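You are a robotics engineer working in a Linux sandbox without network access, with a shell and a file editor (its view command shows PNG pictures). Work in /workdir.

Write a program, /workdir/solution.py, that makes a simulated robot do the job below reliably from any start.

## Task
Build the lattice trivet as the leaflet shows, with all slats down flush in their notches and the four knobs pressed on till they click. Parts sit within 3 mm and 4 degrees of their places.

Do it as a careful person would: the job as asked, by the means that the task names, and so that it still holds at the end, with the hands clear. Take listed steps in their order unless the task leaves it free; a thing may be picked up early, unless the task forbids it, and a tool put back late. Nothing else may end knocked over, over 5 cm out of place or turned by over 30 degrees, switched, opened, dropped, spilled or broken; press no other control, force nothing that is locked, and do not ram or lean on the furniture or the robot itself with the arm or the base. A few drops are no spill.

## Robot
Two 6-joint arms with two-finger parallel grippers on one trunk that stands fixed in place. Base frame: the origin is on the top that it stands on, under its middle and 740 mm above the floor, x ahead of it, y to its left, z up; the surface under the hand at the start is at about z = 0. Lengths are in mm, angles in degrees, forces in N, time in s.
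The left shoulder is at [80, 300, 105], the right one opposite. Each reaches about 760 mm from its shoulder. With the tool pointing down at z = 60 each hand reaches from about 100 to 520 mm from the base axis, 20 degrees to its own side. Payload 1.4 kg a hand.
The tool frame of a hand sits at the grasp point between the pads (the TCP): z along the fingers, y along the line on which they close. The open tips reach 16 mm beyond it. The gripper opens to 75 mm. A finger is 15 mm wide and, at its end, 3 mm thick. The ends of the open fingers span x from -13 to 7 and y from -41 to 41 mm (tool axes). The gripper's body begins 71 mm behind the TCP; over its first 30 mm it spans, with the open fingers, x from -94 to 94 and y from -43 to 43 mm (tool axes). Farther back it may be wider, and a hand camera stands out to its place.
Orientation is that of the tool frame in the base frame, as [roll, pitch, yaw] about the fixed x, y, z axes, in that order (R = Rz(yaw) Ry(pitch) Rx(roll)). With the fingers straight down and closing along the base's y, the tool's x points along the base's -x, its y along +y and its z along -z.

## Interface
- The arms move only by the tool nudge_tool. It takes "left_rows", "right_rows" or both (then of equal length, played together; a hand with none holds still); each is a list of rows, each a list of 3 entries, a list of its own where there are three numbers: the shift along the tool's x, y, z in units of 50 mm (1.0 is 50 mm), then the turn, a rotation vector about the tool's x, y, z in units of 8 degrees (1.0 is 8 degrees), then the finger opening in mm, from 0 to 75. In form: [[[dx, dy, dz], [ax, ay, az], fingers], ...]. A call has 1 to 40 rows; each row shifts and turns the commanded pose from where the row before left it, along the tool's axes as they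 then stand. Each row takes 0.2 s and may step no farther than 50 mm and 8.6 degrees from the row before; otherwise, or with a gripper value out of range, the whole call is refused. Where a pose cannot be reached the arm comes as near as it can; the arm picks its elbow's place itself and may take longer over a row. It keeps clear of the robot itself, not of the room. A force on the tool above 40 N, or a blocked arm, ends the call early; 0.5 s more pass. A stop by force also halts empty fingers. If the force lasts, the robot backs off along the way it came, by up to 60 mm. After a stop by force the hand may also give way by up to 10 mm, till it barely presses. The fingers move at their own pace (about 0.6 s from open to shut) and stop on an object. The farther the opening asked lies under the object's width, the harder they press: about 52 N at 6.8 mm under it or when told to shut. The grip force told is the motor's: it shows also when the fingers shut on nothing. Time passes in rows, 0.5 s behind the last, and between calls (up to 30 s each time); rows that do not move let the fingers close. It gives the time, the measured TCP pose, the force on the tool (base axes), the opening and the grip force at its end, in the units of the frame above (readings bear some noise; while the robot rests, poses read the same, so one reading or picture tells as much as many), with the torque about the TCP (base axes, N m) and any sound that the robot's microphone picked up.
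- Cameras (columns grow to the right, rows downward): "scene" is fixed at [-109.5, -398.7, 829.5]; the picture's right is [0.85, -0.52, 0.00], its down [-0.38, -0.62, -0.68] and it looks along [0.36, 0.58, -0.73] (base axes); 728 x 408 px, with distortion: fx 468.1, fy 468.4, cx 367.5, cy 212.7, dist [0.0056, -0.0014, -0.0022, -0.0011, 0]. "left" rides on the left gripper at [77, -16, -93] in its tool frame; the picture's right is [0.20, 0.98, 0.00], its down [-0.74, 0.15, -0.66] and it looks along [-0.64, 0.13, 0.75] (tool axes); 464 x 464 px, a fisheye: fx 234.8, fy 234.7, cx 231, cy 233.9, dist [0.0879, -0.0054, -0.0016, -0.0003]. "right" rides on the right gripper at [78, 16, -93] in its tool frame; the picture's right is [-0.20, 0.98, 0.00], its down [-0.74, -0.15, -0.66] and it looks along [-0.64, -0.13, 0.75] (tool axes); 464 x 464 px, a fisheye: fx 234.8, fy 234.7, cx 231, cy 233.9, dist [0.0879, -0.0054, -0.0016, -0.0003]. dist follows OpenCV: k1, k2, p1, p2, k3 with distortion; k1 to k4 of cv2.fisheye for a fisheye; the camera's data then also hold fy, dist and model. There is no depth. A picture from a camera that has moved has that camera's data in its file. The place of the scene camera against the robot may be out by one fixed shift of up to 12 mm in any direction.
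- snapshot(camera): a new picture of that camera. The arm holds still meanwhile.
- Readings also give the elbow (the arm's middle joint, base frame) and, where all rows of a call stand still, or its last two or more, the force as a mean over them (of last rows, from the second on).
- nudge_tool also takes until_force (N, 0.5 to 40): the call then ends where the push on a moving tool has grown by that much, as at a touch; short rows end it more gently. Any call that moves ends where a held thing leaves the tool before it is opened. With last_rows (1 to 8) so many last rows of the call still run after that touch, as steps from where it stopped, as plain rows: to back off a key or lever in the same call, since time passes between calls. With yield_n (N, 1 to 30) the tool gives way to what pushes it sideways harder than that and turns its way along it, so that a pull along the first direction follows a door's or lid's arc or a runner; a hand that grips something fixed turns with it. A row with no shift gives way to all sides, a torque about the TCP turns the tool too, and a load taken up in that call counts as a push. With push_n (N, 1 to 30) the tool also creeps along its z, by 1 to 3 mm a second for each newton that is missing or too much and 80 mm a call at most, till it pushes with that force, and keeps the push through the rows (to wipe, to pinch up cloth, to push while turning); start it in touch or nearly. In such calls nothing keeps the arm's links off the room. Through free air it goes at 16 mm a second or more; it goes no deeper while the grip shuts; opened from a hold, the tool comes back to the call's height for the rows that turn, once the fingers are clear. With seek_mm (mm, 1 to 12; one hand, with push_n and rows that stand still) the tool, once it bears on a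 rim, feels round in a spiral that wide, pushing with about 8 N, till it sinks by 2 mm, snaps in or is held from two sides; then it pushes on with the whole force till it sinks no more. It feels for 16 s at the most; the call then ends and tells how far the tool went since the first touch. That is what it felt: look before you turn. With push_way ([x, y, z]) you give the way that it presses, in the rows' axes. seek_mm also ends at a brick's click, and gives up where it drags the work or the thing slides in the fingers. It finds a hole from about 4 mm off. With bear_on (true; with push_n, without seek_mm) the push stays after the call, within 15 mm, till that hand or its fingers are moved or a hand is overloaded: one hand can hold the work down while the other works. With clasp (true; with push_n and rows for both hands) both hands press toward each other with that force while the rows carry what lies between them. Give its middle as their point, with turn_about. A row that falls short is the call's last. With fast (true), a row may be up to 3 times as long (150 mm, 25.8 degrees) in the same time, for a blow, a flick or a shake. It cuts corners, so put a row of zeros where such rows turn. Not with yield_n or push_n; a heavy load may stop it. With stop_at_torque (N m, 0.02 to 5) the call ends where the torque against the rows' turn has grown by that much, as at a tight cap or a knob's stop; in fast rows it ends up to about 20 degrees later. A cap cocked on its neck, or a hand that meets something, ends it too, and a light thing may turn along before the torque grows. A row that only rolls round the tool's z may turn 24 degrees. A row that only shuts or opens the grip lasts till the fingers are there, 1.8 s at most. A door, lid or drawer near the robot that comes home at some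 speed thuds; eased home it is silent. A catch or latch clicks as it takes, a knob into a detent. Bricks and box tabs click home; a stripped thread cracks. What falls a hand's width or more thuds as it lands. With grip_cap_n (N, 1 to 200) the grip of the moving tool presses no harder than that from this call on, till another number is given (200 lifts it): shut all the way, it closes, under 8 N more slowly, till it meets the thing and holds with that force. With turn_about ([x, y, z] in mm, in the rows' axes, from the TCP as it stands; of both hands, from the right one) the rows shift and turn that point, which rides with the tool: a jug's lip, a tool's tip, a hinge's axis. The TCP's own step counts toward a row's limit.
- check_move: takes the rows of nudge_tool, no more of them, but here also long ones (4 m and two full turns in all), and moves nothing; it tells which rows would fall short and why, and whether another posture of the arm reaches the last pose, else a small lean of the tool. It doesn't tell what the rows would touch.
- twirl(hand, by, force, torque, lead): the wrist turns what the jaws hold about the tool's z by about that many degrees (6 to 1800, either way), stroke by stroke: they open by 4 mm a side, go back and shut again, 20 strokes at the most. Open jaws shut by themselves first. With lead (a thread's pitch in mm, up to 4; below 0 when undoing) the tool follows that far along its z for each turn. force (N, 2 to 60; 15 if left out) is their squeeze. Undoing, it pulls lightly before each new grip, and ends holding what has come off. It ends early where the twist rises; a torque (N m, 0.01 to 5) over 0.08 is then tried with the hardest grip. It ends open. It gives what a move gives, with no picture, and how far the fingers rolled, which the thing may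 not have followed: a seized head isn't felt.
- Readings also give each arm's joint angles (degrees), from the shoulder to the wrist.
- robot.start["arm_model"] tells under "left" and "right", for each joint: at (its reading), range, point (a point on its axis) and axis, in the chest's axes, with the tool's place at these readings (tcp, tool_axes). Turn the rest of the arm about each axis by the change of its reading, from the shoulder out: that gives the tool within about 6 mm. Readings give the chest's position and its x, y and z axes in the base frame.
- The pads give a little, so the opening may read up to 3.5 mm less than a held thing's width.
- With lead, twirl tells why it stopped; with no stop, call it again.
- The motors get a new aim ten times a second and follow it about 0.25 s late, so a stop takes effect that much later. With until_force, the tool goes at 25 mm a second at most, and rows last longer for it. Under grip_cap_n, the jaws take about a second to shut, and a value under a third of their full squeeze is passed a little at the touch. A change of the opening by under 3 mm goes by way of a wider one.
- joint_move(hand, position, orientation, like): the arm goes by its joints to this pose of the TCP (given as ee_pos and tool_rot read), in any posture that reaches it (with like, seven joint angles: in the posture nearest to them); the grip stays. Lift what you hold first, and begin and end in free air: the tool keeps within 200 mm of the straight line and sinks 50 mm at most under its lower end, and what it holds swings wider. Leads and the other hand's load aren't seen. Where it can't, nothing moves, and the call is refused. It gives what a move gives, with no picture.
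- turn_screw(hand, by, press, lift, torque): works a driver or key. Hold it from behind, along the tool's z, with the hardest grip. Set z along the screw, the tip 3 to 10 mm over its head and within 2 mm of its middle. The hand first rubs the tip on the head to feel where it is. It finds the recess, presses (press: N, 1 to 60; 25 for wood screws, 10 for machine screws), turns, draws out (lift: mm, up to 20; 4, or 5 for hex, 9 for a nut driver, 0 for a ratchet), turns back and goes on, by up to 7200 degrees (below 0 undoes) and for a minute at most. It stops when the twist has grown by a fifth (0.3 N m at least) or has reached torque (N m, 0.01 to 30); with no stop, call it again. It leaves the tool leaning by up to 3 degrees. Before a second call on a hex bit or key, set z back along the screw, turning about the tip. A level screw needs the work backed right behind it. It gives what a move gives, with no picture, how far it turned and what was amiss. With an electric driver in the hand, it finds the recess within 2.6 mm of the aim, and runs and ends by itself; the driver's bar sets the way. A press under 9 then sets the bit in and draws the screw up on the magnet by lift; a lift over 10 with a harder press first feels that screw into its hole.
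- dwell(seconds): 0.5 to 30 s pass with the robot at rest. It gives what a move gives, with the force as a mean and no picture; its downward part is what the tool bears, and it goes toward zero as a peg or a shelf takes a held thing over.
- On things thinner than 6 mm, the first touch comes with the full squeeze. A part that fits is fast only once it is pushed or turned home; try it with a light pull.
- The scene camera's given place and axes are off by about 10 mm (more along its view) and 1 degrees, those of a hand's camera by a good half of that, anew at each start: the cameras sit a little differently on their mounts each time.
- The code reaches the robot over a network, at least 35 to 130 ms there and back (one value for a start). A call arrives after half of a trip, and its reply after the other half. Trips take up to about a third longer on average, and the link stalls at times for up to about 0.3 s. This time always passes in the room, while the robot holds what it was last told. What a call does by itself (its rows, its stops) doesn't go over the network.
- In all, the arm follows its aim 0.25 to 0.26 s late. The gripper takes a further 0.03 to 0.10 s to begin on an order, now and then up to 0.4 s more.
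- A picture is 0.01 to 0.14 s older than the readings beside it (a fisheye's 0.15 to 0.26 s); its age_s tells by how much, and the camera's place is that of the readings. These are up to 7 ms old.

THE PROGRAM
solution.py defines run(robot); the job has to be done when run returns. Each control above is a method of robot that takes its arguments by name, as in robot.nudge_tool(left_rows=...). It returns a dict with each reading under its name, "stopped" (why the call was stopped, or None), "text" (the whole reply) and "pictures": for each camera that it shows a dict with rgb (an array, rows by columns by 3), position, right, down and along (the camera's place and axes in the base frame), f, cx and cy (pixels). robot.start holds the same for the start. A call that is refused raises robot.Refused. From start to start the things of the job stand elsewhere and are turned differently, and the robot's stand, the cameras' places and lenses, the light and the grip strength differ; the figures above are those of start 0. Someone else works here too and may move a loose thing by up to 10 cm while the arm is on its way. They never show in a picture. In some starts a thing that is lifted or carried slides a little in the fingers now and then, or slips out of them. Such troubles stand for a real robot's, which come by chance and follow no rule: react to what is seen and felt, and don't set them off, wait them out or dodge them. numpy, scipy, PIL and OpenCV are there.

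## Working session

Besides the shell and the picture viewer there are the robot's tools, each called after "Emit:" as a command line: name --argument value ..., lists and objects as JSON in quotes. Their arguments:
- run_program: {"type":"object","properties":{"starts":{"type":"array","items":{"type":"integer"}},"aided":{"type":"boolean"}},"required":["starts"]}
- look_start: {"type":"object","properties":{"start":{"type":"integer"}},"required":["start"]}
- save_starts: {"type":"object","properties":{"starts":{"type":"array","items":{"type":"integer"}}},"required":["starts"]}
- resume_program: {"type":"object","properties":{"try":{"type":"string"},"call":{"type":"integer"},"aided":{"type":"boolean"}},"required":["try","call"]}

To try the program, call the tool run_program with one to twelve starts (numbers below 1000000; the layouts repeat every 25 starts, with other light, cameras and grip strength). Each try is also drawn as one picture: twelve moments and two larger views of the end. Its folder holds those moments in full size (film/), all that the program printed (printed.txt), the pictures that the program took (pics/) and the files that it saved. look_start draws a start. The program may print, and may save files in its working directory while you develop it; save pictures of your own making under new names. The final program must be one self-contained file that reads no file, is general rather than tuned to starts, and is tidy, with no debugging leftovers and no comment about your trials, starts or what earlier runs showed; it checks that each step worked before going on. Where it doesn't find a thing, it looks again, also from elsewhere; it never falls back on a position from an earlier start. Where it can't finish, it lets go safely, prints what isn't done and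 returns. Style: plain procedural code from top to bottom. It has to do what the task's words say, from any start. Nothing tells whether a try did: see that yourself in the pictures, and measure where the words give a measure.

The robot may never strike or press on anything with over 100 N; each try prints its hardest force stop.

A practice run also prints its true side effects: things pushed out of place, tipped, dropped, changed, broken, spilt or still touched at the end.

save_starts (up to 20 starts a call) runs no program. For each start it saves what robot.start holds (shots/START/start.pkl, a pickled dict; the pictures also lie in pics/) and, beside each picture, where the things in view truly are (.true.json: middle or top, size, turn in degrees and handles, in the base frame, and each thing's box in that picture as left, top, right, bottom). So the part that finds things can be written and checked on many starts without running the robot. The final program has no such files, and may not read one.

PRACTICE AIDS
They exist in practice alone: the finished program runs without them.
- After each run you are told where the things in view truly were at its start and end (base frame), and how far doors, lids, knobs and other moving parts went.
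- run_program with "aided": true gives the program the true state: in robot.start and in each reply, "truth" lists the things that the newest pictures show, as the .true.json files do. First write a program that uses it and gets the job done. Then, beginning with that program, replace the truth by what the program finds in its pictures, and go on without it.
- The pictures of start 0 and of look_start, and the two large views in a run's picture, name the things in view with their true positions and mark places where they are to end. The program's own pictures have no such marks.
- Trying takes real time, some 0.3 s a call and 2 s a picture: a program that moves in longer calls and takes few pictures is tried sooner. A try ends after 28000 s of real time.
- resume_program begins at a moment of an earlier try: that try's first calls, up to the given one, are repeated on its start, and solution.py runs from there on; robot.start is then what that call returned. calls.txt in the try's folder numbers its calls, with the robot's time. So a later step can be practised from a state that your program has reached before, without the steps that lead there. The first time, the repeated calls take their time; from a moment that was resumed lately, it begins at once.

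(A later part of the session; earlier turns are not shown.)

```bash
cd /workdir; ls; ls dev; wc -l dev/p*.py; cat dev/p7_steps.py
```

```text
dev
dev_v1
dev_v2
dev_v3
dev_v4
dev_v5
dev_v6
dev_v7
dev_v8
dev_v9
pics
runs
shots
sol_clean_026.py
solution.py
start0
X0.pkl
a.png
a0.png
a22.png
a5.png
b.png
base0.py
base1.py
build.py
crop.py
dbg.py
ed.py
ends.py
env.py
fake.py
fit0.pkl
lay.pkl
lay.py
lg.sh
maps.py
mont.py
o1.txt
o2.txt
p1_geom.py
p2_arm.py
p3_see.py
p4_move.py
p5_find.py
p6_plan.py
p7_steps.py
p8_run.py
plot.py
rl.py
show.py
sm.py
t1.py
t10.py
t11.py
t12.py
t13.py
t14.py
t15.py
t16.py
t17.py
t18.py
t19.py
t2.py
t20.py
t21.py
t22.py
t23.py
t24.py
t25.py
t26.py
t27.py
t28.py
t29.py
t3.py
t30.py
t31.py
t32.py
t33.py
t34.py
t35.py
t36.py
t37.py
t38.py
t39.py
t4.py
t40.py
t41.py
t42.py
t43.py
t44.py
t45.py
t46.py
t5.py
t6.py
t7.py
t8.py
t9.py
tk.py
tour0.pkl
tour22.pkl
tour5.pkl
v0.py
x_all.py
x_all_015.py
x_none.py
x_one.py
x_scan.py
x_scan2.py
x_survey.py
x_topple.py
zoom.py
   85 dev/p1_geom.py
  147 dev/p2_arm.py
  276 dev/p3_see.py
  108 dev/p4_move.py
  317 dev/p5_find.py
  300 dev/p6_plan.py
  475 dev/p7_steps.py
   98 dev/p8_run.py
   17 dev/plot.py
 1823 total
# ---------------------------------------------------------------- looking round

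# the hand's azimuth, distance from the arm's axis and roll for each picture
TOURS = {'left': [(100, 285, 0), (70, 285, 0), (50, 260, -80), (40, 285, 0), (10, 285, 0),
                  (-20, 285, 0), (-30, 260, 80), (-45, 285, 0), (-70, 285, 0)],
         'right': [(10, 285, 0), (33, 285, 0), (50, 260, -20), (62, 260, 45), (63, 430, 10), (58, 430, -25)]}


def snapshot(arm):
    reply = arm['robot'].snapshot(camera=arm['name'])
    listen(arm, reply)
    return make_view(reply['pictures'][arm['name']], arm)


def without_load(view):
    """The view with the held part blanked out."""
    load, mask = view['arm']['load'], view['open'].copy()
    if load:
        half = LENGTH[load['kind']] / 2 + 2
        side = max(SLAT_WIDTH / 2, (half - 2) * (load['kind'] == 'knob')) + 1
        corners = grid(np.linspace(-half, half, 26), [-side, side], [-1, SLAT_HEIGHT + 2])
        pixels = project(view, apply(inv(view['arm']['camera']) @ load['pose'], corners)).round().astype(np.int32)
        for first in range(0, len(pixels) - 4, 4):
            cv2.fillConvexPoly(mask, cv2.convexHull(pixels[first:first + 8]), 0)
    return dict(view, open=mask, classes=view['classes'] * mask[..., None])


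def look(cell, arm):
    """A new picture from a hand, which also brings the map and the list of parts up to date."""
    view = snapshot(arm)
    add_to_map(cell, without_load(view))
    list_parts(cell)
    return view


def fold(cell, arm):
    if abs(arm['goal'] - FOLDED).max() > 8:
        travel(cell, arm, tool_pose(arm, FOLDED))


def tour(cell, arm):
    """Pictures from all round an arm's base, each time from other places."""
    fold(cell, other_arm(cell, arm))
    change = [(0, 0, 0), (-14, 75, 0), (7, -40, 0)][arm['tours'] % 3]
    arm['tours'] += 1
    arm['opening'], views = 75, []
    for azimuth, radius, roll in np.add(TOURS[arm['name']], change):
        T = polar_pose(arm, azimuth, radius, 150, roll, np.interp(radius, [285, 335], [0, 14]))
        q, spare = solve(arm, T)
        if spare > 0 and clearance(arm, q, 75, tall_boxes(cell, arm)).min() > 18:
            with suppress(Trouble):
                travel(cell, arm, T)
                views.append(snapshot(arm))
    return views


def survey(cell, arm):
    """Maps what is round an arm and learns how its joints err; the first time also where its camera sits.

    The left arm tells where the frame is, and the right arm's model is made to agree with that.
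    """
    views, leading = tour(cell, arm), arm is cell['left']
    if len(views) < 3:
        raise Lost('the %s hand cannot look round' % arm['name'])
    if not arm['known']:
        camera, share = camera_on_hand(arm, views)
        if share < .6:
            raise Lost('the %s camera does not show its fingers' % arm['name'])
        arm['camera'] = camera
        for view in views:
            develop(view)
    if leading:
        redraw_map(cell, views, .001)
        cell['frame'] = calibrate(cell, arm, views, find_frame(cell), 20)
        cell['leaflet'] = find_leaflet(views)
    else:
        displace(arm, cell['frame'] @ inv(calibrate(cell, arm, views, cell['frame'], 6)))
        for view in views:
            develop(view)
    redraw_map(cell, views, .001 if leading else .03)
    arm['known'], cell['duds'] = True, []
    list_parts(cell)


def frame_near(cell, view, guess):
    """The frame's pose as a view shows it, which is also noted; None if it is not near the guess."""
    changes = grid(*[np.arange(-9, 10, 1.5)] * 2, [-2, 2], [0], [0], np.arange(-3, 4))
    T, hits, share = locate(view, outline_of(trivet_shape(cell), spacing=3), inv(view['pose']) @ guess, changes, [4, 4, 3, 1, 1, 2])
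    if hits < 100 or share < .45:
        return None
    T = view['pose'] @ T
    cell['frame'] = level(*T[:2, 3], yaw_of(T))
    return T


def see_frame(cell, view):
    """The frame's pose as a view shows it, even if it has been moved."""
    view = without_load(view)
    T = frame_near(cell, view, cell['frame'])
    if T is None:
        sketch = dict(cell, map=0 * cell['map'], weight=0 * cell['weight'])
        add_to_map(sketch, view)
        T = frame_near(cell, view, find_frame(sketch, 40, 120))
    if T is None:
        raise Lost('the frame is not where it was')
    return T


def see_load(view):
    """The held part's pose; also notes how it sits in the fingers, in which it may have slid.

    How high a knob sits does not show: that is found by touch.
    """
    arm = view['arm']
    load = arm['load']
    if load['kind'] == 'knob':
        slides, spread = grid(np.arange(-12, 12.5, .5), [-.7, 0, .7], [0], [0], [0], [0]), [1.5, .4, .01, .001, .001, .001]
    else:
        pad = pose(apply(inv(load['pose']), [[0, 0, 9]])[0])
        slides = grid(np.arange(-10.5, 11, 1.5), [0], np.arange(-13.5, 7, 1.5), [0], np.arange(-22, 23, 2), [0])
        slides, spread = gap(pad @ pose(slides[:, :3], slides[:, 3:]) @ inv(pad)), [2, .7, 2, .4, 1.5, .6]
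    T = inv(arm['camera']) @ between_pads(load['kind'], load['pose'])
    T, hits, share = locate(view, part_outline(load['kind'], load['roll']), T, slides, spread)
    if hits < 8 or share < .3:
        raise Trouble('the part is not in the fingers as it should be')
    load['pose'] = arm['camera'] @ T
    return view['pose'] @ T


# ---------------------------------------------------------------- taking and putting down

def holding(arm):
    """Whether the fingers are as far apart as their load is thick."""
    load = arm['load']
    if not load:
        return False
    thickness = 2 * KNOB_AXES[0] if load['kind'] == 'knob' else SLAT_HEIGHT if load['roll'] % 180 else SLAT_WIDTH
    return -4.5 < arm['width'] - thickness < 1.5


def rise(cell, arm):
    """Straight up, till the fingertips or the load are at the carrying height."""
    T = tool_pose(arm, arm['goal'])
    height = CARRY_HEIGHT - (T @ (arm['load']['pose'] if arm['load'] else pose([0, 0, TIP + 4])))[2, 3]
    if height > 5:
        move(arm, [raised(T, min(22, height / 2)), eased(arm, raised(T, height))], 10, slack=30)


def right_load(arm):
    """Looks at a lifted slat and, if it has slid in the fingers, turns the hand so that it hangs level and high again."""
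    T = see_load(snapshot(arm))
    if apply(T, SHAPES[arm['load']['kind']]['edges'])[..., 2].min() < CARRY_HEIGHT - 12:
        move(arm, [over(arm, level(*T[:2, 3], yaw_of(T)), inv(arm['load']['pose']))], 10, slack=30)


def feel_table(arm, T, grip):
    """A knob's pose at the true height of the table, which the open fingertips touch on either side of it."""
    move(arm, [raised(T, 20) @ grip], 10)
    move(arm, [raised(T @ grip, -8 - tips_height(T @ grip))], 4, False)
    return raised(T, tips_height(arm['pose']) - .2 - T[2, 3])


def take(cell, plan):
    """Closes in on the loose part under the hand and lifts it."""
    arm, kind, roll, grip = plan['arm'], plan['part']['kind'], plan['part']['roll'], plan['grip']
    upright = grip[2, 2] < -.9
    T = feel_table(arm, plan['pose'], grip) if kind == 'knob' and upright else raised(plan['pose'], plan['part']['height'])
    move(arm, [raised(T, 26) @ grip])
    part = measure(snapshot(arm), kind, T, 3, {roll, -roll % 360})
    if part is None or norm(gap(part['pose'], plan['pose'])[:2]) > 20:
        raise Trouble('the %s part has gone' % kind)
    pick_up(cell, plan, part)


def pick_up(cell, plan, part):
    arm, kind, grip, T = plan['arm'], part['kind'], plan['grip'], part['pose']
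    move(arm, [raised(T, 22) @ grip, T @ grip], 6)
    for _ in range(2):
        if kind == 'knob' and norm(gap(arm['pose'], T @ grip)[:3] * [.6, .6, 1]) > 1.5:
            run_up(arm, T @ grip)
    before = arm['pose']
    set_fingers(arm, 0)
    arm['load'] = dict(part, pose=between_pads(kind, inv(before) @ T))
    if not holding(arm):
        raise Trouble('the fingers closed to %.1f mm' % arm['width'])
    cell['parts'] = [other for other in cell['parts'] if other is not plan['part']]
    paint(cell, kind, T, False)
    rise(cell, arm)
    if kind != 'knob' and holding(arm):
        with suppress(Trouble):
            right_load(arm)


def let_go(cell, arm):
    arm['load'] = None
    if arm['opening'] == 0:
        set_fingers(arm, np.clip(arm['width'] + 17, GAPE['long'], 75))
    rise(cell, arm)


def put_down(cell, arm, place):
    """Lays the held part on the table, where the left hand can take it well for its place."""
    for _ in range(4):
        T = plan_put_down(cell, arm, arm['load'], place)
        if T is None and arm is cell['right'] and arm['load']['kind'] != 'knob':
            return put_down(cell, hand_over(cell, arm), place)
        if T is None:
            raise Trouble('there is no free spot on the table')
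        grip = inv(arm['load']['pose'])
        if norm(gap(over(arm, T, grip), arm['pose'])[:3]) < 12:
            break
        travel(cell, arm, over(arm, T, grip), T @ grip)
        with suppress(Trouble):
            see_load(look(cell, arm))
    move(arm, [over(arm, T, grip), raised(T, 26) @ grip, raised(T, 10) @ grip], 10)
    move(arm, [raised(T, -4.5) @ grip], 3, False)
    paint(cell, arm['load']['kind'], T, True)
    let_go(cell, arm)
    list_parts(cell)


def hand_over(cell, giver):
    """The other hand takes the held slat from its true top, even if it was picked up lying on its side or its back."""
    taker, load = other_arm(cell, giver), giver['load']
    gives, takes, held = plan_hand_over(cell, giver)
    travel(cell, giver, gives)
    takes = giver['pose'] @ inv(gives) @ takes
    taker['opening'] = 50
    try:
        travel(cell, taker, takes @ DRAWN_BACK, takes)
        move(taker, [takes], 6)
        set_fingers(taker, 0)
        if not holding(dict(taker, load=dict(load, roll=0))):
            raise Trouble('the other hand did not get hold of the slat')
        giver['load'], taker['load'] = None, dict(load, roll=0, pose=held)
    finally:
        empty = taker if giver['load'] else giver
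        set_fingers(empty, 50)
        move(empty, [tool_pose(empty, empty['goal']) @ DRAWN_BACK], slack=30)
        fold(cell, empty)
    return taker


def look_closely(cell, arm, part):
    """Measures a listed part from above and lists it at its true pose, or strikes it off if it is not there."""
    view, kind = look(cell, arm), part['kind']
    if norm(gap(part['pose'], cell['frame'])[:2]) < FRAME_LENGTH:
        frame_near(cell, view, cell['frame'])

    def same(other, T):
        return other['kind'] == kind and overlap(kind, other['pose'], T)

    for guess in [other for other in cell['parts'] if same(other, part['pose'])] + [part]:
        seen = measure(view, kind, guess['pose'], 6, [0, 90, 180, 270] if kind in cell['fallen'] else [0])
        if seen:
            T = seen['pose']
            seen.update({'pose': level(*T[:2, 3], yaw_of(T)), 'height': T[2, 3], 'seen by': arm['name']})
            cell['parts'] = [other for other in cell['parts'] if not same(other, T)] + [seen]
            return
        cell['duds'].append(guess['pose'])
    list_parts(cell)


def fetch(cell, kind, place):
    """Gets a part of this kind into the left hand, held so that it can go to its place."""
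    for _ in range(14):
        plan = plan_fetch(cell, kind, place)
        arm, fallen = plan['arm'], plan['part']['roll'] != 0
        if not cell['right']['known'] and (arm is cell['right'] or fallen):
            survey(cell, cell['right'])
            continue
        fold(cell, other_arm(cell, arm))
        above = over(arm, plan['pose'], plan['grip'])
        way = gap(above, arm['pose'])
        if plan['part'].get('seen by') != arm['name'] or norm(way[:3]) > 30 or norm(way[3:]) > 20:
            arm['opening'] = GAPE[kind]
            travel(cell, arm, above, plan['pose'] @ plan['grip'])
            look_closely(cell, arm, plan['part'])
            continue
        take(cell, plan)
        if plan['final']:
            return
        put_down(cell, hand_over(cell, arm) if fallen else arm, place)
    raise Trouble('no %s part could be taken' % kind)


# ---------------------------------------------------------------- fitting

ALONG_SLACK = {'long': 4, 'pale': 1.5, 'red': 1.5, 'knob': 1}


def see_both(cell, place):
    """The held part's place in the frame, and how far off that the part is, in the place's axes.

    A slat that is sunk into the frame shows badly, so it is taken to sit in the fingers as before.
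    """
    arm = cell['left']
    view = snapshot(arm)
    target = see_frame(cell, view) @ place
    miss = gap(inv(target) @ view['pose'] @ inv(arm['camera']) @ arm['load']['pose'])
    if arm['load']['kind'] == 'knob' or miss[2] > 6:
        miss = gap(inv(target) @ see_load(view))
    return target, miss


def at_ends(kind, miss):
    """How far a part is off its place at the worse of its ends: across and upwards."""
    lever = np.radians(LENGTH[kind] / 2) * (kind != 'knob')
    return abs(miss[1]) + lever * abs(miss[5]), miss[2] + lever * abs(miss[4])


def bring(arm, target, shifts, pace=3):
    """Moves the held part through these shifts from its place, where it may touch."""
    return move(arm, target @ pose(shifts) @ inv(arm['load']['pose']), pace, False)


def offset_from(arm, target):
    """How far the held part is off its place, by the arm's readings."""
    return (inv(target) @ arm['pose'] @ arm['load']['pose'])[:3, 3]


def carry_over(cell, place):
    """Carries the held part to over its place, and gives that place turned as suits the hand."""
    arm = cell['left']
    grip = inv(arm['load']['pose'])
    (cost,), (T,) = holds(cell, arm, arm['load']['kind'], cell['frame'] @ place, grip[None], low_boxes(cell, [], 1, False))
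    if cost == np.inf:
        raise Trouble('the part cannot reach its place as it is held')
    travel(cell, arm, over(arm, T, grip), T @ grip)
    anchor(arm)
    return inv(cell['frame']) @ T


def line_up(cell, place, rim):
    """Holds the part a little over the rim of its place till it is in line with it."""
    arm = cell['left']
    kind = arm['load']['kind']
    for tries in range(10):
        target, miss = see_both(cell, place)
        slack = .7 + .08 * tries
        if rim + 1.5 < miss[2] < rim + 9 and at_ends(kind, miss)[0] < slack and abs(miss[0]) < slack * ALONG_SLACK[kind]:
            return target
        if norm(miss[:2]) > 35:
            raise Trouble('the frame has been moved')
        run_up(arm, target @ pose([0, 0, rim + 5]) @ inv(arm['load']['pose']))
    raise Trouble('the %s part cannot be lined up' % kind)


def slide_into_line(cell, place, target, miss):
    """Slides a long slat along its notches till its ends are even with the frame, so that the short ones will fit."""
    aim, frame = 0, cell['frame']
    for tries in range(8):
        dragged = norm(gap(cell['frame'], frame)[:2]) > 4
        if dragged or abs(miss[0]) < .5 + .05 * tries:
            return
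        aim -= .5 * miss[0] * (tries > 0)
        bring(cell['left'], target, [[aim - 7, 0, 4], [aim, 0, .5]], 2.2)
        target, miss = see_both(cell, place)


def feel_for_notches(arm, target):
    """Slides a short slat that rests on the long ones to and fro, ever farther, till it drops."""
    rest = offset_from(arm, target)[2]
    for along in (-3, 3, -6, 6, -1):
        bring(arm, target, [[along, 0, rest - 10]], 1.5)
        if offset_from(arm, target)[2] < rest - 3.5:
            break
    bring(arm, target, [offset_from(arm, target) * [1, 0, 1] - [0, 0, 1]])


def fit_slat(cell, place):
    """Lowers the held slat into its notches, deep enough to be let go."""
    arm = cell['left']
    kind = arm['load']['kind']
    for _ in range(4):
        target = line_up(cell, place, SLAT_HEIGHT)
        bring(arm, target, [[0, 0, SLAT_HEIGHT - 8]])
        if offset_from(arm, target)[2] < SLAT_HEIGHT - 3.5:
            bring(arm, target, [[0, 0, -3]])
        target, miss = see_both(cell, place)
        if at_ends(kind, miss)[1] < SLAT_HEIGHT - 5:
            if kind == 'long':
                slide_into_line(cell, place, target, miss)
            elif miss[2] > 6:
                feel_for_notches(arm, target)
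            return
        move(arm, [raised(arm['pose'], SLAT_HEIGHT + 9 - 2 * miss[2] + at_ends(kind, miss)[1])], 5, False)
    raise Trouble('the %s slat does not go into its notches' % kind)


def press_knob(cell, place, target):
    """Lowers the held knob and, if it meets its pin well, presses ever harder till it clicks.

    A knob that rests on top of the pin tells how high it sits in the fingers.
    """
    arm = cell['left']
    bring(arm, target, [[0, 0, 0]], 2)
    target, miss = see_both(cell, place)
    if miss[2] < PIN_HEIGHT - 3 or (miss[2] < PIN_HEIGHT + 1.5 and norm(miss[:2]) < 2.3):
        for depth in (10, 20, 32):
            if not arm['clicked']:
                bring(arm, target, [[0, 0, -depth]])
            if offset_from(arm, target)[2] > PIN_HEIGHT - 3:
                break
    if not arm['clicked'] and miss[2] > PIN_HEIGHT - 2:
        arm['load']['pose'] = arm['load']['pose'] @ pose([0, 0, PIN_HEIGHT - miss[2]])


def fit_knob(cell, place):
    """Sets the held knob on its pin. It is fast once it has clicked, or if a light pull does not take it off again."""
    arm = cell['left']
    for _ in range(3):
        target = line_up(cell, place, PIN_HEIGHT)
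        arm['clicked'] = False
        with suppress(Trouble):
            press_knob(cell, place, target)
        with suppress(Trouble):
            bring(arm, target, [[0, 0, offset_from(arm, target)[2] - 1]])
        if arm['clicked']:
            return
        bring(arm, target, [[0, 0, PIN_HEIGHT + 8]])
        if see_both(cell, place)[1][2] < 4:
            bring(arm, target, [[0, 0, 0]])
            return
    raise Trouble('the knob does not go onto its pin')


def see_placed(cell, view, kind, place):
    """The pose of the slat that sits at a place and how far it is off that, or None if none sits there."""
    target = see_frame(cell, view) @ place
    outline = part_outline(kind, cover=placed(trivet_shape(cell), inv(place).round()))
    changes = grid(np.arange(-4, 5), [0], np.arange(0, 15, 2), [0], np.arange(-4, 5), [0])
    T, _, share = locate(view, outline, inv(view['pose']) @ target, changes, [2, .3, 1, .3, .5, .15])
    if share < .4 or colour_share(view, kind, T)[0] < .2:
        return None
    return view['pose'] @ T, gap(inv(target) @ view['pose'] @ T)


def inspect(cell, kind, place):
    """Whether a slat sits right at its place, which shows best from aside. One that sits badly is taken out again."""
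    arm = cell['left']
    grips, costs = final_grips(cell, kind, place)
    plan = best_grip(cell, arm, {'kind': kind, 'pose': cell['frame'] @ place}, grips, costs)
    sides = raised(plan['pose'], 45) @ plan['grip'] @ pose([[0, -45, 0], [0, 70, 0]])
    q, spare = solve(arm, sides)
    room = np.minimum(4 * spare, clearance(arm, q, GAPE[kind], tall_boxes(cell, arm)).min(-1))
    arm['opening'] = GAPE[kind]
    travel(cell, arm, sides[np.argmax(room.clip(None, 20))])
    seen = see_placed(cell, snapshot(arm), kind, place)
    if seen is None:
        return False
    T, miss = seen
    if at_ends(kind, miss)[1] < 2.5 and (kind != 'long' or abs(miss[0]) < 1.1):
        return True
    plan = best_grip(cell, arm, {'kind': kind, 'pose': T}, grips, costs)
    travel(cell, arm, over(arm, plan['pose'], plan['grip']))
    pick_up(cell, plan, {'kind': kind, 'pose': plan['pose'], 'roll': 0})
    return False


def review(cell):
    """Looks at the whole trivet from high up and strikes off the parts that do not show at their places."""
    arm = cell['left']
    arm['opening'], lens = 75, arm['robot'].start['pictures']['left']
    margin = cv2.distanceTransform(open_pixels(lens, arm['camera'], 75).astype(np.uint8), cv2.DIST_L2, 3)
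    q = grid(np.arange(-15, 61, 15), [-30], [90], [80], [70, 90, 110], np.linspace(-105, 105, 7))
    corners = apply(inv(tool_pose(arm, q) @ arm['camera']) @ cell['frame'], np.column_stack([PINS, [RAIL_HEIGHT] * 4]))
    free = clearance(arm, q, 75, tall_boxes(cell, arm)).min(-1) > 25
    travel(cell, arm, tool_pose(arm, q[np.argmax(np.where(free, look_up(margin, project(lens, corners)).min(1), -1))]))
    view = snapshot(arm)
    T = frame_in(view, outline_of(trivet_shape(cell), spacing=3), cell['frame'])
    if T is None:
        raise Trouble('the trivet does not show well from above')
    shares = [colour_share(view, kind, T @ place) for kind, place in cell['built']]
    cell['built'] = [job for job, (colour, seen) in zip(cell['built'], shares) if colour > .15 or seen < .5]
```

```bash
cd /workdir; cat dev/p8_run.py; cat dev/x_all.py; cat dev/build.py
```

```text
# ---------------------------------------------------------------- the job

JOBS = ([('long', level(0, y, 0, SEAT_HEIGHT)) for y in LONG_SLOTS]
        + [('pale', level(x, 0, 90, SEAT_HEIGHT)) for x in SHORT_SLOTS[::2]]
        + [('red', level(x, 0, 90, SEAT_HEIGHT)) for x in SHORT_SLOTS[1::2]]
        + [('knob', level(x, y, 0, RAIL_HEIGHT)) for x, y in PINS])
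ATTEMPTS = 10


def set_up(robot):
    """Finds the leaflet in the first pictures and draws both hands away from it."""
    cell = {'left': make_arm(robot, 'left'), 'right': make_arm(robot, 'right'), 'frame': np.eye(4),
            'parts': [], 'built': [], 'duds': [], 'fallen': set(),
            'map': np.zeros(MAP.shape[:2] + (len(COLOURS),), np.float32), 'weight': np.zeros(MAP.shape[:2] + (1,))}
    cell['leaflet'] = find_leaflet([make_view(picture, cell.get(name)) for name, picture in robot.start['pictures'].items()])
    for arm in (cell['right'], cell['left']):
        tcp = arm['pose'][:3, 3]
        azimuth = bearing(arm, tcp)
        near = polar_pose(arm, azimuth, min(distance(arm, tcp), 260), max(tcp[2], 150), wrap(yaw_of(arm['pose']) + 180 - azimuth))
        with suppress(Trouble):
            follow(arm, swing(arm, arm['goal'], solve(arm, near)[0]))
    return cell


def free_hands(cell, place):
    """Lifts the hands clear and lays down what they hold."""
    for arm in (cell['left'], cell['right']):
        if arm['load'] and not holding(arm):
            cell['fallen'].add(arm['load']['kind'])
            arm['load'] = None
        if arm['load']:
            rise(cell, arm)
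            put_down(cell, arm, place)
        elif arm['opening'] == 0 or arm['pose'][2, 3] < 120:
            let_go(cell, arm)
            look(cell, arm)


def build(cell, kind, place):
    """Brings one part to its place and checks it there. Tells whether that worked."""
    arm, left_there, trouble = cell['left'], False, None
    for _ in range(ATTEMPTS):
        try:
            if trouble:
                left_there &= not holding(arm)
                free_hands(cell, place)
            if isinstance(trouble, Lost) or not arm['known']:
                survey(cell, arm)
                if not left_there and kind not in [part['kind'] for part in cell['parts']]:
                    survey(cell, cell['right'])
            trouble = None
            if not left_there:
                if not arm['load']:
                    fetch(cell, kind, place)
                turned = carry_over(cell, place)
                left_there = kind != 'knob'
                (fit_knob if kind == 'knob' else fit_slat)(cell, turned)
                left_there = True
                let_go(cell, arm)
            if kind == 'knob' or inspect(cell, kind, place):
                cell['built'].append((kind, place))
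                arm['unlucky'] = []
                return True
            left_there = False
        except (Trouble, arm['robot'].Refused) as error:
            trouble = error
            print('%s part: %s' % (kind, trouble))
            for hand in (arm, cell['right']):
                hand['unlucky'], hand['sent to'] = hand['unlucky'] + hand['sent to'], []
    return False


def withdraw(cell, arm):
    """Folds an arm away. What it still holds is set down right where it is."""
    if arm['load']:
        T = tool_pose(arm, arm['goal'])
        part = T @ arm['load']['pose']
        over_frame = (abs((inv(cell['frame']) @ part)[:2, 3]) < [FRAME_LENGTH / 2, FRAME_WIDTH / 2]).all()
        with suppress(Trouble):
            move(arm, [raised(T, RAIL_HEIGHT * over_frame - part[2, 3])], 5, False, 30)
        let_go(cell, arm)
    fold(cell, arm)


def run(robot):
    cell = set_up(robot)
    for kind, place in JOBS:
        if not build(cell, kind, place):
            break
    with suppress(Trouble, robot.Refused):
        free_hands(cell, place)
    for arm in (cell['left'], cell['right']):
        with suppress(Trouble, robot.Refused):
            withdraw(cell, arm)
    with suppress(Trouble, robot.Refused):
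        review(cell)
    missing = ['%d %s' % (count, kind) for kind, count in parts_left(cell).items() if count]
    print('Not done, parts not in place: ' + ', '.join(missing) if missing else 'The trivet is built.')
DBG['limit'] = 1700
import sys,glob
parts=[open(f).read().strip('\n') for f in sorted(glob.glob('dev/p[0-9]_*.py'))]
if len(sys.argv)>1:
    parts+=[open('dev/dbg.py').read()]+[open('dev/'+f).read() for f in sys.argv[1:]]
open('solution.py','w').write('\n\n\n'.join(parts)+'\n')
```

```bash
cd /workdir; cat dev/p5_find.py; cat dev/p4_move.py
```

```text
# ---------------------------------------------------------------- finding things

CELL, WORK_RADIUS = 2.5, 540
MAP = np.stack(np.meshgrid(np.arange(-100, 830, CELL), np.arange(-400, 800, CELL), 0, indexing='ij'), -1)[:, :, 0]
SHEET = pose(turn=[0, LEAFLET_LEAN, 0])
MAST_FOOT = np.array([[-50, -50, 0], [50, 50, 70]])
KNOB_BOX = np.array([[-11, -11, 0], [11, 11, KNOB_HEIGHT]])
LEAFLET_BOX = np.array([[0, -LEAFLET_WIDTH / 2, 0], [120, LEAFLET_WIDTH / 2, LEAFLET_HEIGHT]])


def make_view(picture, arm=None):
    view = dict(picture, pose=given_camera(picture), arm=arm)
    if arm:
        view['opening'], view['read q'] = arm['width'], arm['read q']
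    develop(view)
    return view


def develop(view):
    """Works out what depends on the calibration."""
    arm = view['arm']
    view['open'] = open_pixels(view, arm['camera'], view['opening']) if arm else open_pixels(view)
    view['classes'], view['bright'] = colour_classes(view)
    if arm:
        view['pose'] = camera_pose(view, arm['errors'])


def camera_pose(view, errors):
    arm = view['arm']
    return tool_pose(arm, view['read q'] + joint_errors(arm, view['read q'], errors)) @ arm['camera']


def pixels_of(view, points):
    return project(view, apply(inv(view['pose']), points))


def find_leaflet(views):
    """The pose of the middle of the leaflet's lower edge, x pointing behind it: white inside its rim, not outside."""
    def rim(inset):
        half, top = LEAFLET_WIDTH / 2 - inset, LEAFLET_HEIGHT - inset
        return np.vstack([grid([0], np.linspace(-half, half, 9), [inset, top]),
                          grid([0], [-half, half], np.linspace(inset, top, 6)[1:-1])])

    def score(places, margin):
        points = apply(SHEET, np.vstack([rim(margin), rim(-margin)]))
        sunk = points[:, 2] < 0
        points[sunk] = points[sunk] * [0, 1, 0] - [margin, 0, 0]
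        points = apply(pose(places * [1, 1, 0], places * [0, 0, 1]), points)
        total = 0
        for view, white in zip(views, whites):
            inner, outer = np.split(look_up(blurred(white, margin / 8), pixels_of(view, points)), 2, 1)
            total = total + (inner - outer).sum(1)
        return total

    whites = [view['classes'][..., CHANNEL['knob']] * np.clip(view['bright'] * 4 + 1.2, 0, 1) for view in views]
    places = grid(np.arange(200, 760, 24), np.arange(-400, 700, 30), np.arange(-84, 85, 7))
    places = places[np.argsort(-score(places, 22))[:12]]
    places = (places[:, None] + grid(*[np.arange(-12, 13, 6)] * 2, np.arange(-4, 5, 2))).reshape(-1, 3)
    places = places[np.argmax(score(places, 10))] + grid(*[np.arange(-8, 9, 2)] * 2, np.arange(-3, 3.1, .75))
    return level(*places[np.argmax(score(places, 6))])


def add_to_map(cell, view, fresh=True):
    """Lays a view onto the map, which holds the colour classes as seen from above.

    A thing stands where its colour shows both low and high over the table. Steep views count most, and a fresh one
    outweighs the older ones.
    """
    eye = view['pose'][:3, 3]
    weight = np.clip((eye[2] - SLAT_HEIGHT / 2) / norm(eye - MAP, axis=-1), 0, 1) ** 4
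    seen = weight > 2e-3
    points, to_sheet = MAP[seen], inv(cell['leaflet'] @ SHEET)
    pixels = pixels_of(view, points + [[[0, 0, 6]], [[0, 0, 14]]])
    screens = [MAST_FOOT] + [BASE_PLATE + cell[name]['point'][0] * [1, 1, 0] for name in ('left', 'right')]
    screens += [KNOB_BOX + (cell['frame'] @ place)[:3, 3] for kind, place in cell['built'] if kind == 'knob']
    clear = look_up(view['open'], pixels).min(0) > .99
    clear[clear] = ~(hidden(points[clear], eye, np.array(screens) + [[-6], [6]]) | hidden(
        apply(to_sheet, points[clear]), (to_sheet @ view['pose'])[:3, 3], LEAFLET_BOX[None] + [[-6], [6]]))
    seen[seen], pixels = clear, pixels[:, clear]
    both = look_up(view['classes'], pixels)
    both[..., CHANNEL['knob']] *= np.clip(look_up(view['bright'], pixels) * 2 + 2.4, 0, 1)
    classes = both.min(0)
    classes[:, CHANNEL['table']] = both[..., CHANNEL['table']].max(0)
    new, old = weight[seen][:, None], cell['weight'][seen]
    if fresh:
        old = np.minimum(old, np.maximum(.03, .4 - 2 * new))
    cell['map'][seen] = (old * cell['map'][seen] + new * classes) / (old + new)
    cell['weight'][seen] = old + new


def redraw_map(cell, views, keep):
    """Lays views onto the map; what it showed before keeps no more than this weight."""
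    cell['weight'] = np.minimum(cell['weight'], keep)
    for view in views:
        add_to_map(cell, view, False)


def footprint(T, half_length, half_width):
    """The cells of the map inside a rectangle."""
    local = apply(inv(level(*T[:2, 3], yaw_of(T))), MAP)
    return (abs(local[..., 0]) < half_length) & (abs(local[..., 1]) < half_width)


def paint(cell, kind, T, there):
    """Notes on the map that a part has been put at pose T, or taken from there."""
    half = LENGTH[kind] / 2
    cell['map'][footprint(T, half + 6, 17 if kind == 'knob' else 14)] = np.eye(len(COLOURS))[CHANNEL['table']]
    if there:
        cells = footprint(T, half, half if kind == 'knob' else SLAT_WIDTH / 2)
        cell['map'][cells], cell['weight'][cells] = np.eye(len(COLOURS))[CHANNEL[kind]], .4


def best_matches(plane, template, size, yaws):
    """For each cell of a map, the best match of template(along, across) and its yaw."""
    offsets = np.arange(-(size // CELL), size // CELL + 1) * CELL
    x, y = np.meshgrid(offsets, offsets, indexing='ij')
    best, best_yaw = np.full(plane.shape, -1.), np.zeros(plane.shape)
    for yaw in yaws:
        c, s = np.cos(np.radians(yaw)), np.sin(np.radians(yaw))
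        kernel = template(abs(c * x + s * y), abs(c * y - s * x))
        match = cv2.filter2D(plane, -1, kernel / kernel.clip(0).sum(), borderType=cv2.BORDER_REPLICATE)
        best_yaw[match > best] = yaw
        best = np.maximum(best, match)
    return best, best_yaw


def find_frame(cell, turn=88, shift=2000):
    """Where the map shows the frame, which has turned and shifted by no more than this since it was seen last."""
    def rails(along, across):
        outward = np.maximum(along - END_RAIL, across - SIDE_RAIL)
        return 1.5 * (abs(outward) < 10) - .5 * (abs(outward) < 28)

    before = cell['frame']
    match, yaws = best_matches(cell['map'][..., CHANNEL['frame']], rails, 190, yaw_of(before) + np.arange(-turn, turn + 1, 4))
    best = np.unravel_index(np.argmax(match * footprint(before, shift, shift)), match.shape)
    return level(*MAP[best][:2], yaws[best])


def table_top(cell):
    """The cells of the map that lie well within the table's edges."""
    _, labels, stats, _ = cv2.connectedComponentsWithStats((cell['map'][..., CHANNEL['table']] > .7).astype(np.uint8))
    bare = (labels > 0) & (stats[labels, cv2.CC_STAT_AREA] > 1500)
    top = np.zeros(bare.shape, np.uint8)
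    if bare.any():
        cv2.fillConvexPoly(top, cv2.convexHull(cv2.findNonZero(bare.astype(np.uint8))), 1)
    return cv2.erode(top, np.ones((13, 13))) > 0


def in_work_area(cell, points, margin=0):
    return (norm(points - cell['frame'][:3, 3], axis=-1) < WORK_RADIUS - margin) & (points[..., 0] > margin)


def overlap(kind, A, B):
    """Whether two poses are too close together to be those of two parts."""
    a, b = apply(np.array([A, B]), grid(np.linspace(-.5, .5, 20) * LENGTH[kind], [0], [0]))[..., :2]
    return np.mean(norm(a[:, None] - b, axis=2).min(1) < 14) >= .25


def find_parts(cell, kind):
    """The loose parts of a kind that the map shows, the plainest first. One that was listed before may show faintly."""
    half = LENGTH[kind] / 2

    def slat(along, across):
        return 1.5 * (along < half) * (across < 6) - .5 * (along < half + 15) * (across < 16)

    def knob(along, across):
        return 1.15 * (np.hypot(along, across) < 9) - .15 * (np.hypot(along, across) < 30)

    plane = cell['map'][..., CHANNEL[kind]] - .3 * cell['map'][..., CHANNEL['table']]
    if kind == 'long':
        plane = plane + .5 * cell['map'][..., CHANNEL['frame']]
    plane[footprint(cell['frame'], FRAME_LENGTH / 2 + 3, FRAME_WIDTH / 2 + 3) | ~table_top(cell)] = -.3
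    left, top, width, height = cv2.boundingRect((blurred(plane, 1) > .25).astype(np.uint8))
    window = np.s_[max(top - 8, 0):top + height + 8, max(left - 8, 0):left + width + 8]
    match, yaws = np.zeros((2,) + plane.shape)
    search_for = (knob, 30, [0]) if kind == 'knob' else (slat, half + 20, np.arange(0, 180, 2.5))
    match[window], yaws[window] = best_matches(plane[window], *search_for)
    match[blurred(cell['map'][..., CHANNEL['table']], 35 / CELL) < .2] = 0
    match[~in_work_area(cell, MAP)] = 0
    for part in cell['parts']:
        near = footprint(part['pose'], 20, 8) & (part['kind'] == kind)
        match[near] = np.maximum(match[near], .35 + match[near] / 4)
    for dud in cell['duds']:
        match[footprint(dud, 25, 15)] = 0
    parts = []
    while match.max() > .4 and len(parts) < COUNT[kind] + 2:
        best = np.unravel_index(np.argmax(match), match.shape)
        T = level(*MAP[best][:2], yaws[best])
        if not any(overlap(kind, T, part['pose']) for part in parts):
            parts.append({'kind': kind, 'pose': T, 'roll': 0, 'match': match[best]})
        match[footprint(T, half * .6 + 14, 16)] = 0
    return parts


def parts_left(cell):
    return {kind: count - sum(built == kind for built, _ in cell['built']) for kind, count in COUNT.items()}


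def list_parts(cell):
    """Notes the loose parts that are left, of each kind no more than there can be."""
    cell['parts'] = [part for kind, count in parts_left(cell).items() if count for part in find_parts(cell, kind)[:count]]


def fit_colour(view, kind, T, spread, pivot):
    """Moves a pose in the camera's axes, along and about the pivot's axes, until the thing covers its colour."""
    eye = inv(T)[:3, 3]
    if kind == 'knob':
        rim = knob_outline(eye)[0] - KNOB_MIDDLE
        inside, outside = KNOB_MIDDLE + np.vstack([rim * .92, rim * .6]), KNOB_MIDDLE + np.vstack([rim * 1.08, rim * 1.3])
    else:
        boxes = (FRAME if kind == 'frame' else SHAPES[kind])['boxes']
        far, top = boxes[:, 1].max(0), boxes[:, 1, 2].max() - .5
        step = (4, 4) if kind == 'frame' else (2, 1.5)
        points = grid(*[np.arange(-far[i] - 14.3, far[i] + 15, step[i]) for i in (0, 1)], [top])
        covered = hidden(eye + (points - eye) * eye[2] / (eye[2] - top), eye, boxes)
        inside = points[((points[:, None] > boxes[:, 0]) & (points[:, None] < boxes[:, 1])).all(2).any(1)]
        outside = points[~covered & ((abs(points[:, :2]) > far[:2] - RAIL_WIDTH - 15).any(1))]
    points, weights = apply(inv(pivot) @ T, np.vstack([inside, outside])), np.r_[[1] * len(inside), [-.5] * len(outside)]
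    colour = 2 * view['classes'][..., CHANNEL[kind]] - view['open']
    planes = [blurred(colour, sigma) for sigma in (4, 2.5, 1.2)]
    some = np.random.default_rng(0).permutation(len(points))[:400]

    def score(draws, progress):
        moved = apply(pivot @ pose(draws[:, :3], draws[:, 3:]), points[some])
        return look_up(planes[int(progress * 3)], project(view, moved)) @ weights[some]
    change = search(score, spread, count=35 * np.count_nonzero(spread))
    return pivot @ pose(change[:3], change[3:]) @ inv(pivot) @ T


def fit_ends(view, kind, T):
    """Shifts a slat's pose in the camera's axes along the slat, until it ends where the bare table begins."""
    half, eye, middle = LENGTH[kind] / 2, inv(T)[:3, 3], SLAT_HEIGHT / 2
    x, shifts = np.arange(-2 * half - 20, 2 * half + 20), np.arange(-half, half + 1)
    pixels = project(view, apply(T, grid(x, [-3, 0, 3], [middle]))).reshape(-1, 3, 2)
    classes, shown = look_up(view['classes'], pixels), look_up(view['open'], pixels).min(1)
    own, bare = classes[..., CHANNEL[kind]].max(1), classes[..., CHANNEL['table']].min(1)
    corners = grid([-half, half], [0, SLAT_HEIGHT])
    ends = eye[0] + (shifts[:, None] + corners[:, 0] - eye[0]) * (eye[2] - middle) / (eye[2] - corners[:, 1])
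    covered = (x > ends.min(1, keepdims=True)) & (x < ends.max(1, keepdims=True))
    score = covered @ (shown * (.15 + .85 * own - 4 * bare)) - .1 * abs(shifts)
    return T @ pose([shifts[np.argmax(score)], 0, 0])


def colour_share(view, kind, T):
    """Which share of a thing's top shows its colour, and which share of that top is in the picture."""
    if kind == 'knob':
        points = (knob_outline(inv(T)[:3, 3])[0] + KNOB_MIDDLE) / 2
    else:
        boxes = (FRAME if kind == 'frame' else SHAPES[kind])['boxes']
        tops = boxes[boxes[:, 1, 2] == boxes[:, 1, 2].max()]
        points = np.vstack([low + (high - low) * grid(np.linspace(.15, .85, max(3, int(high[0] - low[0]) // 6)), [.3, .7], [1])
                            for low, high in tops])
    pixels = project(view, apply(T, points))
    seen = look_up(view['open'], pixels)
    return look_up(view['classes'][..., CHANNEL[kind]], pixels).sum() / (seen.sum() + 1e-6), seen.mean()


def measure(view, kind, T, doubt, rolls):
    """A loose part as a picture shows it, or None if it isn't near T, which may be off by about doubt.

    Of the rolls by which a slat may have fallen over, the one holds whose outline fits best.
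    Seen from above, a knob merges with its shadow, so that its size tells nothing: then it keeps the height of T.
    """
    def merit(roll):
        _, hits, share = fits[roll]
        return hits * (1.3 - .3 / max(share, .01)) - 10 * (roll != 0)

    T = inv(view['pose']) @ T
    if kind == 'knob':
        eye = inv(T)[:3, 3] - KNOB_MIDDLE
        spread = [10, 10, 4] if eye[2] < .68 * norm(eye) else [3, 3, .01]
        T = fit_colour(view, kind, T, [doubt, doubt, 0, 0, 0, 0], T)
        fits = {0: fit_outline(view, knob_outline, T, spread + [.001] * 3)}
    else:
        T = fit_ends(view, kind, fit_colour(view, kind, T, [0, doubt * .7, 0, 0, 0, doubt / 3], T))
        changes = grid(np.arange(-14, 15), np.arange(-3, 4), [-3, 0, 3], [0], [0], [0])
        fits = {roll: locate(view, part_outline(kind, roll), T, changes, [3, 3, 2, .5, .5, 1]) for roll in rolls}
    roll = max(fits, key=merit)
    T, hits, share = fits[roll]
    colour, seen = colour_share(view, kind, T)
    good = hits > 12 and share > .35 and colour > np.clip(1 - share, .25, .4) and seen > .15
    return {'kind': kind, 'pose': view['pose'] @ T, 'roll': roll} if good else None


def trivet_shape(cell):
    return joined([FRAME] + [placed(SHAPES[kind], place) for kind, place in cell['built'] if kind != 'knob'])


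def frame_in(view, outline, guess):
    """The frame's pose in the camera's axes if a view shows it well, though it may be far off the guess."""
    T = inv(view['pose']) @ guess
    if look_up(view['open'], project(view, apply(T, FRAME['edges'][:, 0]))).mean() < .4:
        return None
    starts = T, fit_colour(view, 'frame', T, [8, 8, 8, 3, 3, 3], np.eye(4))
    T, hits, share = max((fit_outline(view, outline, start, [9, 9, 9, 3, 3, 3]) for start in starts), key=lambda fit: fit[2])
    return T if share > .6 and hits > 200 else None


def calibrate(cell, arm, views, frame, doubt):
    """Fits the arm's joint errors to views of the frame, whose pose is known within doubt, and gives a better pose."""
    def misses(x):
        gaps = np.array([gap(camera_pose(view, x[:9]), frame @ level(*x[9:]) @ inv(T)) for view, T in seen]) * [1, 1, 1, 3, 3, 3]
        return np.r_[(gaps / (1 + gaps ** 2 / 4) ** .25).ravel(), (x[:9] - arm['errors']) / spread, x[9:] / doubt]

    outline, best = outline_of(trivet_shape(cell), spacing=3), np.r_[arm['errors'], 0, 0, 0]
    spread = np.array([1, 2, 2, 2, 2, 2, 1.5, 1.5, 1.5]) / (4 if arm['known'] else 1)
    for _ in range(2):
        seen = [(view, T) for view in views if (T := frame_in(view, outline, frame @ level(*best[9:]))) is not None]
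        if len(seen) < (2 if doubt > 10 and not arm['known'] else 1):
            raise Lost('the %s camera does not show the frame' % arm['name'])
        best = least_squares(misses, best).x
        for view in views:
            view['pose'] = camera_pose(view, best[:9])
    angles = motor_angles(arm, arm['goal'])
    arm['errors'] = best[:9]
    arm['goal'] = angles + joint_errors(arm, angles)
    return frame @ level(*best[9:])
# ---------------------------------------------------------------- moving

def rows_for(arm, aims):
    steps = gap(inv(np.concatenate([[arm['aim']], aims[:-1]])) @ aims).round(5)
    return [[list(step[:3] / 50), list(step[3:] / 8), float(arm['opening'])] for step in steps]


def send(arm, angles):
    """Plays a row for each set of motor angles, or several where one would be too long."""
    angles = np.array([solve(arm, arm['aim'])[0], *angles])
    steps = gap(tool_pose(arm, angles[1:]), tool_pose(arm, angles[:-1]))
    pieces = np.maximum(norm(steps[:, :3], axis=1) // 47, norm(steps[:, 3:], axis=1) // 8.2).astype(int) + 1
    aims = tool_pose(arm, np.vstack([np.linspace(a, b, count + 1)[1:] for (a, b), count in zip(pairwise(angles), pieces)]))
    rows = rows_for(arm, aims)
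    for first in range(0, len(rows), 40):
        reply = arm['robot'].nudge_tool(**{arm['name'] + '_rows': rows[first:first + 40]})
        arm['aim'] = aims[first:first + 40][-1]
        take_reading(arm, reply)
        if reply['stopped'] or 'out of reach' in reply['text']:
            arm['goal'] = arm['q']
            anchor(arm)
            raise Trouble('the move was cut short: %s' % (reply['stopped'] or 'out of reach'))
    return reply


def anchor(arm):
    """Rows are relative, so their errors add up: this ties the robot's aim to the arm's goal again."""
    angles = motor_angles(arm, arm['goal'])
    arm['aim'] = tool_pose(arm, angles)
    with suppress(arm['robot'].Refused):
        take_reading(arm, arm['robot'].joint_move(
            hand=arm['name'], position=list(arm['aim'][:3, 3] - arm['shift']), like=list(np.insert(angles, 2, 0)),
            orientation=list(Rotation.from_matrix(arm['aim'][:3, :3]).as_euler('xyz', degrees=True))))


def follow(arm, path, free=True):
    """Runs through true joint angles, leading each joint by the lag that its friction causes.

    A move through free air also teaches how large that lag is.
    """
    path = np.array(path)
    steps = np.diff(path, axis=0, prepend=[arm['goal']])
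    way = np.clip(steps / .04, -1, 1)
    angles = motor_angles(arm, path)
    led = (angles + way * np.where(way > 0, arm['lag'][0], arm['lag'][1])).clip(*arm['range'].T)
    arm['goal'] = path[-1]
    reply = send(arm, [*led, led[-1], led[-1], led[-1], angles[-1]])
    if free:
        short = (angles[-1] - arm['read q']) * way[-1] * (abs(steps[-4:].sum(0)) > .6)
        lesson = np.interp(short, [-2, -.7, .7, 2], [-1.2, -.25, .25, 1.2])
        arm['lag'] = np.clip(arm['lag'] + lesson * [way[-1] > 0, way[-1] < 0], -2.5, 3.5)
    return reply


def swing(arm, a, b):
    """Joint angles for the rows of a move from a to b by the joints, if possible with the height changing evenly.

    A load goes in an arch, so that it clears everything even if it slides in the fingers on the way.
    """
    poses = tool_pose(arm, np.linspace(a, b, 12))
    steps = gap(poses[1:], poses[:-1])
    length = 11 * max(norm(steps[:, :3], axis=1).max(), 5.7 * norm(steps[:, 3:], axis=1).max())
    count = int(length / 40) + 5
    pace = np.minimum(1, np.minimum(np.arange(1, count + 1) / 3, np.arange(count, 0, -1) / 5))
    parts = np.cumsum(pace) / pace.sum()
    path = a + parts[:, None] * (b - a)
    between, even = tool_pose(arm, path), np.interp(parts, [0, 1], poses[[0, -1], 2, 3])
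    for top in (120, 110, 100, 0) if arm['load'] else (0,):
        between[:, 2, 3] = even + np.minimum(top - even, .4 * length * np.minimum(parts, 1 - parts)).clip(0)
        arched, spare = solve(arm, between)
        if spare.min() >= 0 and abs(arched - path).max() < 20:
            return arched
    return path


def straight(arm, poses, pace=8, slack=1):
    """Joint angles for the rows of straight moves through tool poses, which may lie out of reach by slack."""
    between = []
    for begin, end in pairwise(poses):
        way = gap(end, begin)
        parts = np.linspace(0, 1, int(max(norm(way[:3]) / pace, norm(way[3:]) / 3, 2)) + 2)[1:, None] * way
        between.append(pose(parts[:, :3] + begin[:3, 3], parts[:, 3:]) @ pose(turn=gap(begin)[3:]))
    path, spare = solve(arm, np.concatenate(between))
    if spare.min() < -slack:
        raise Trouble('a pose is out of reach')
    return path


def move(arm, poses, pace=8, free=True, slack=1):
    return follow(arm, straight(arm, [tool_pose(arm, arm['goal']), *poses], pace, slack), free)


def run_up(arm, T):
    """Arrives at tool pose T from above with every joint sliding, which stick and slip spoil least."""
    path = straight(arm, [tool_pose(arm, arm['goal']), T], 12)
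    q = path[-1]
    J = jacobian(arm, q)
    ways = grid([1], [1], *[[-1, 1]] * 4) * [1.1, 1.1 + 6 / abs(J[2, 1]), 1.1, 1.1, 1.1, 1.1]
    moved = ways @ J.T
    tight = (4 - own_room(arm, np.array([q - 1.7 * ways, q + .6 * ways])).min(0)).clip(0)
    way = ways[np.argmin(norm(moved[:, :2], axis=1) + 2 * norm(moved[:, 3:], axis=1) + moved[:, 2] / 2 + 3 * tight)]
    back = path - np.linspace(0, 1, len(path))[:, None].clip(.6) * way
    follow(arm, [*back, *np.linspace(q - way, q, 5)[1:]])


def set_fingers(arm, opening):
    arm['opening'] = opening
    send(arm, [motor_angles(arm, arm['goal'])] * 3)
```

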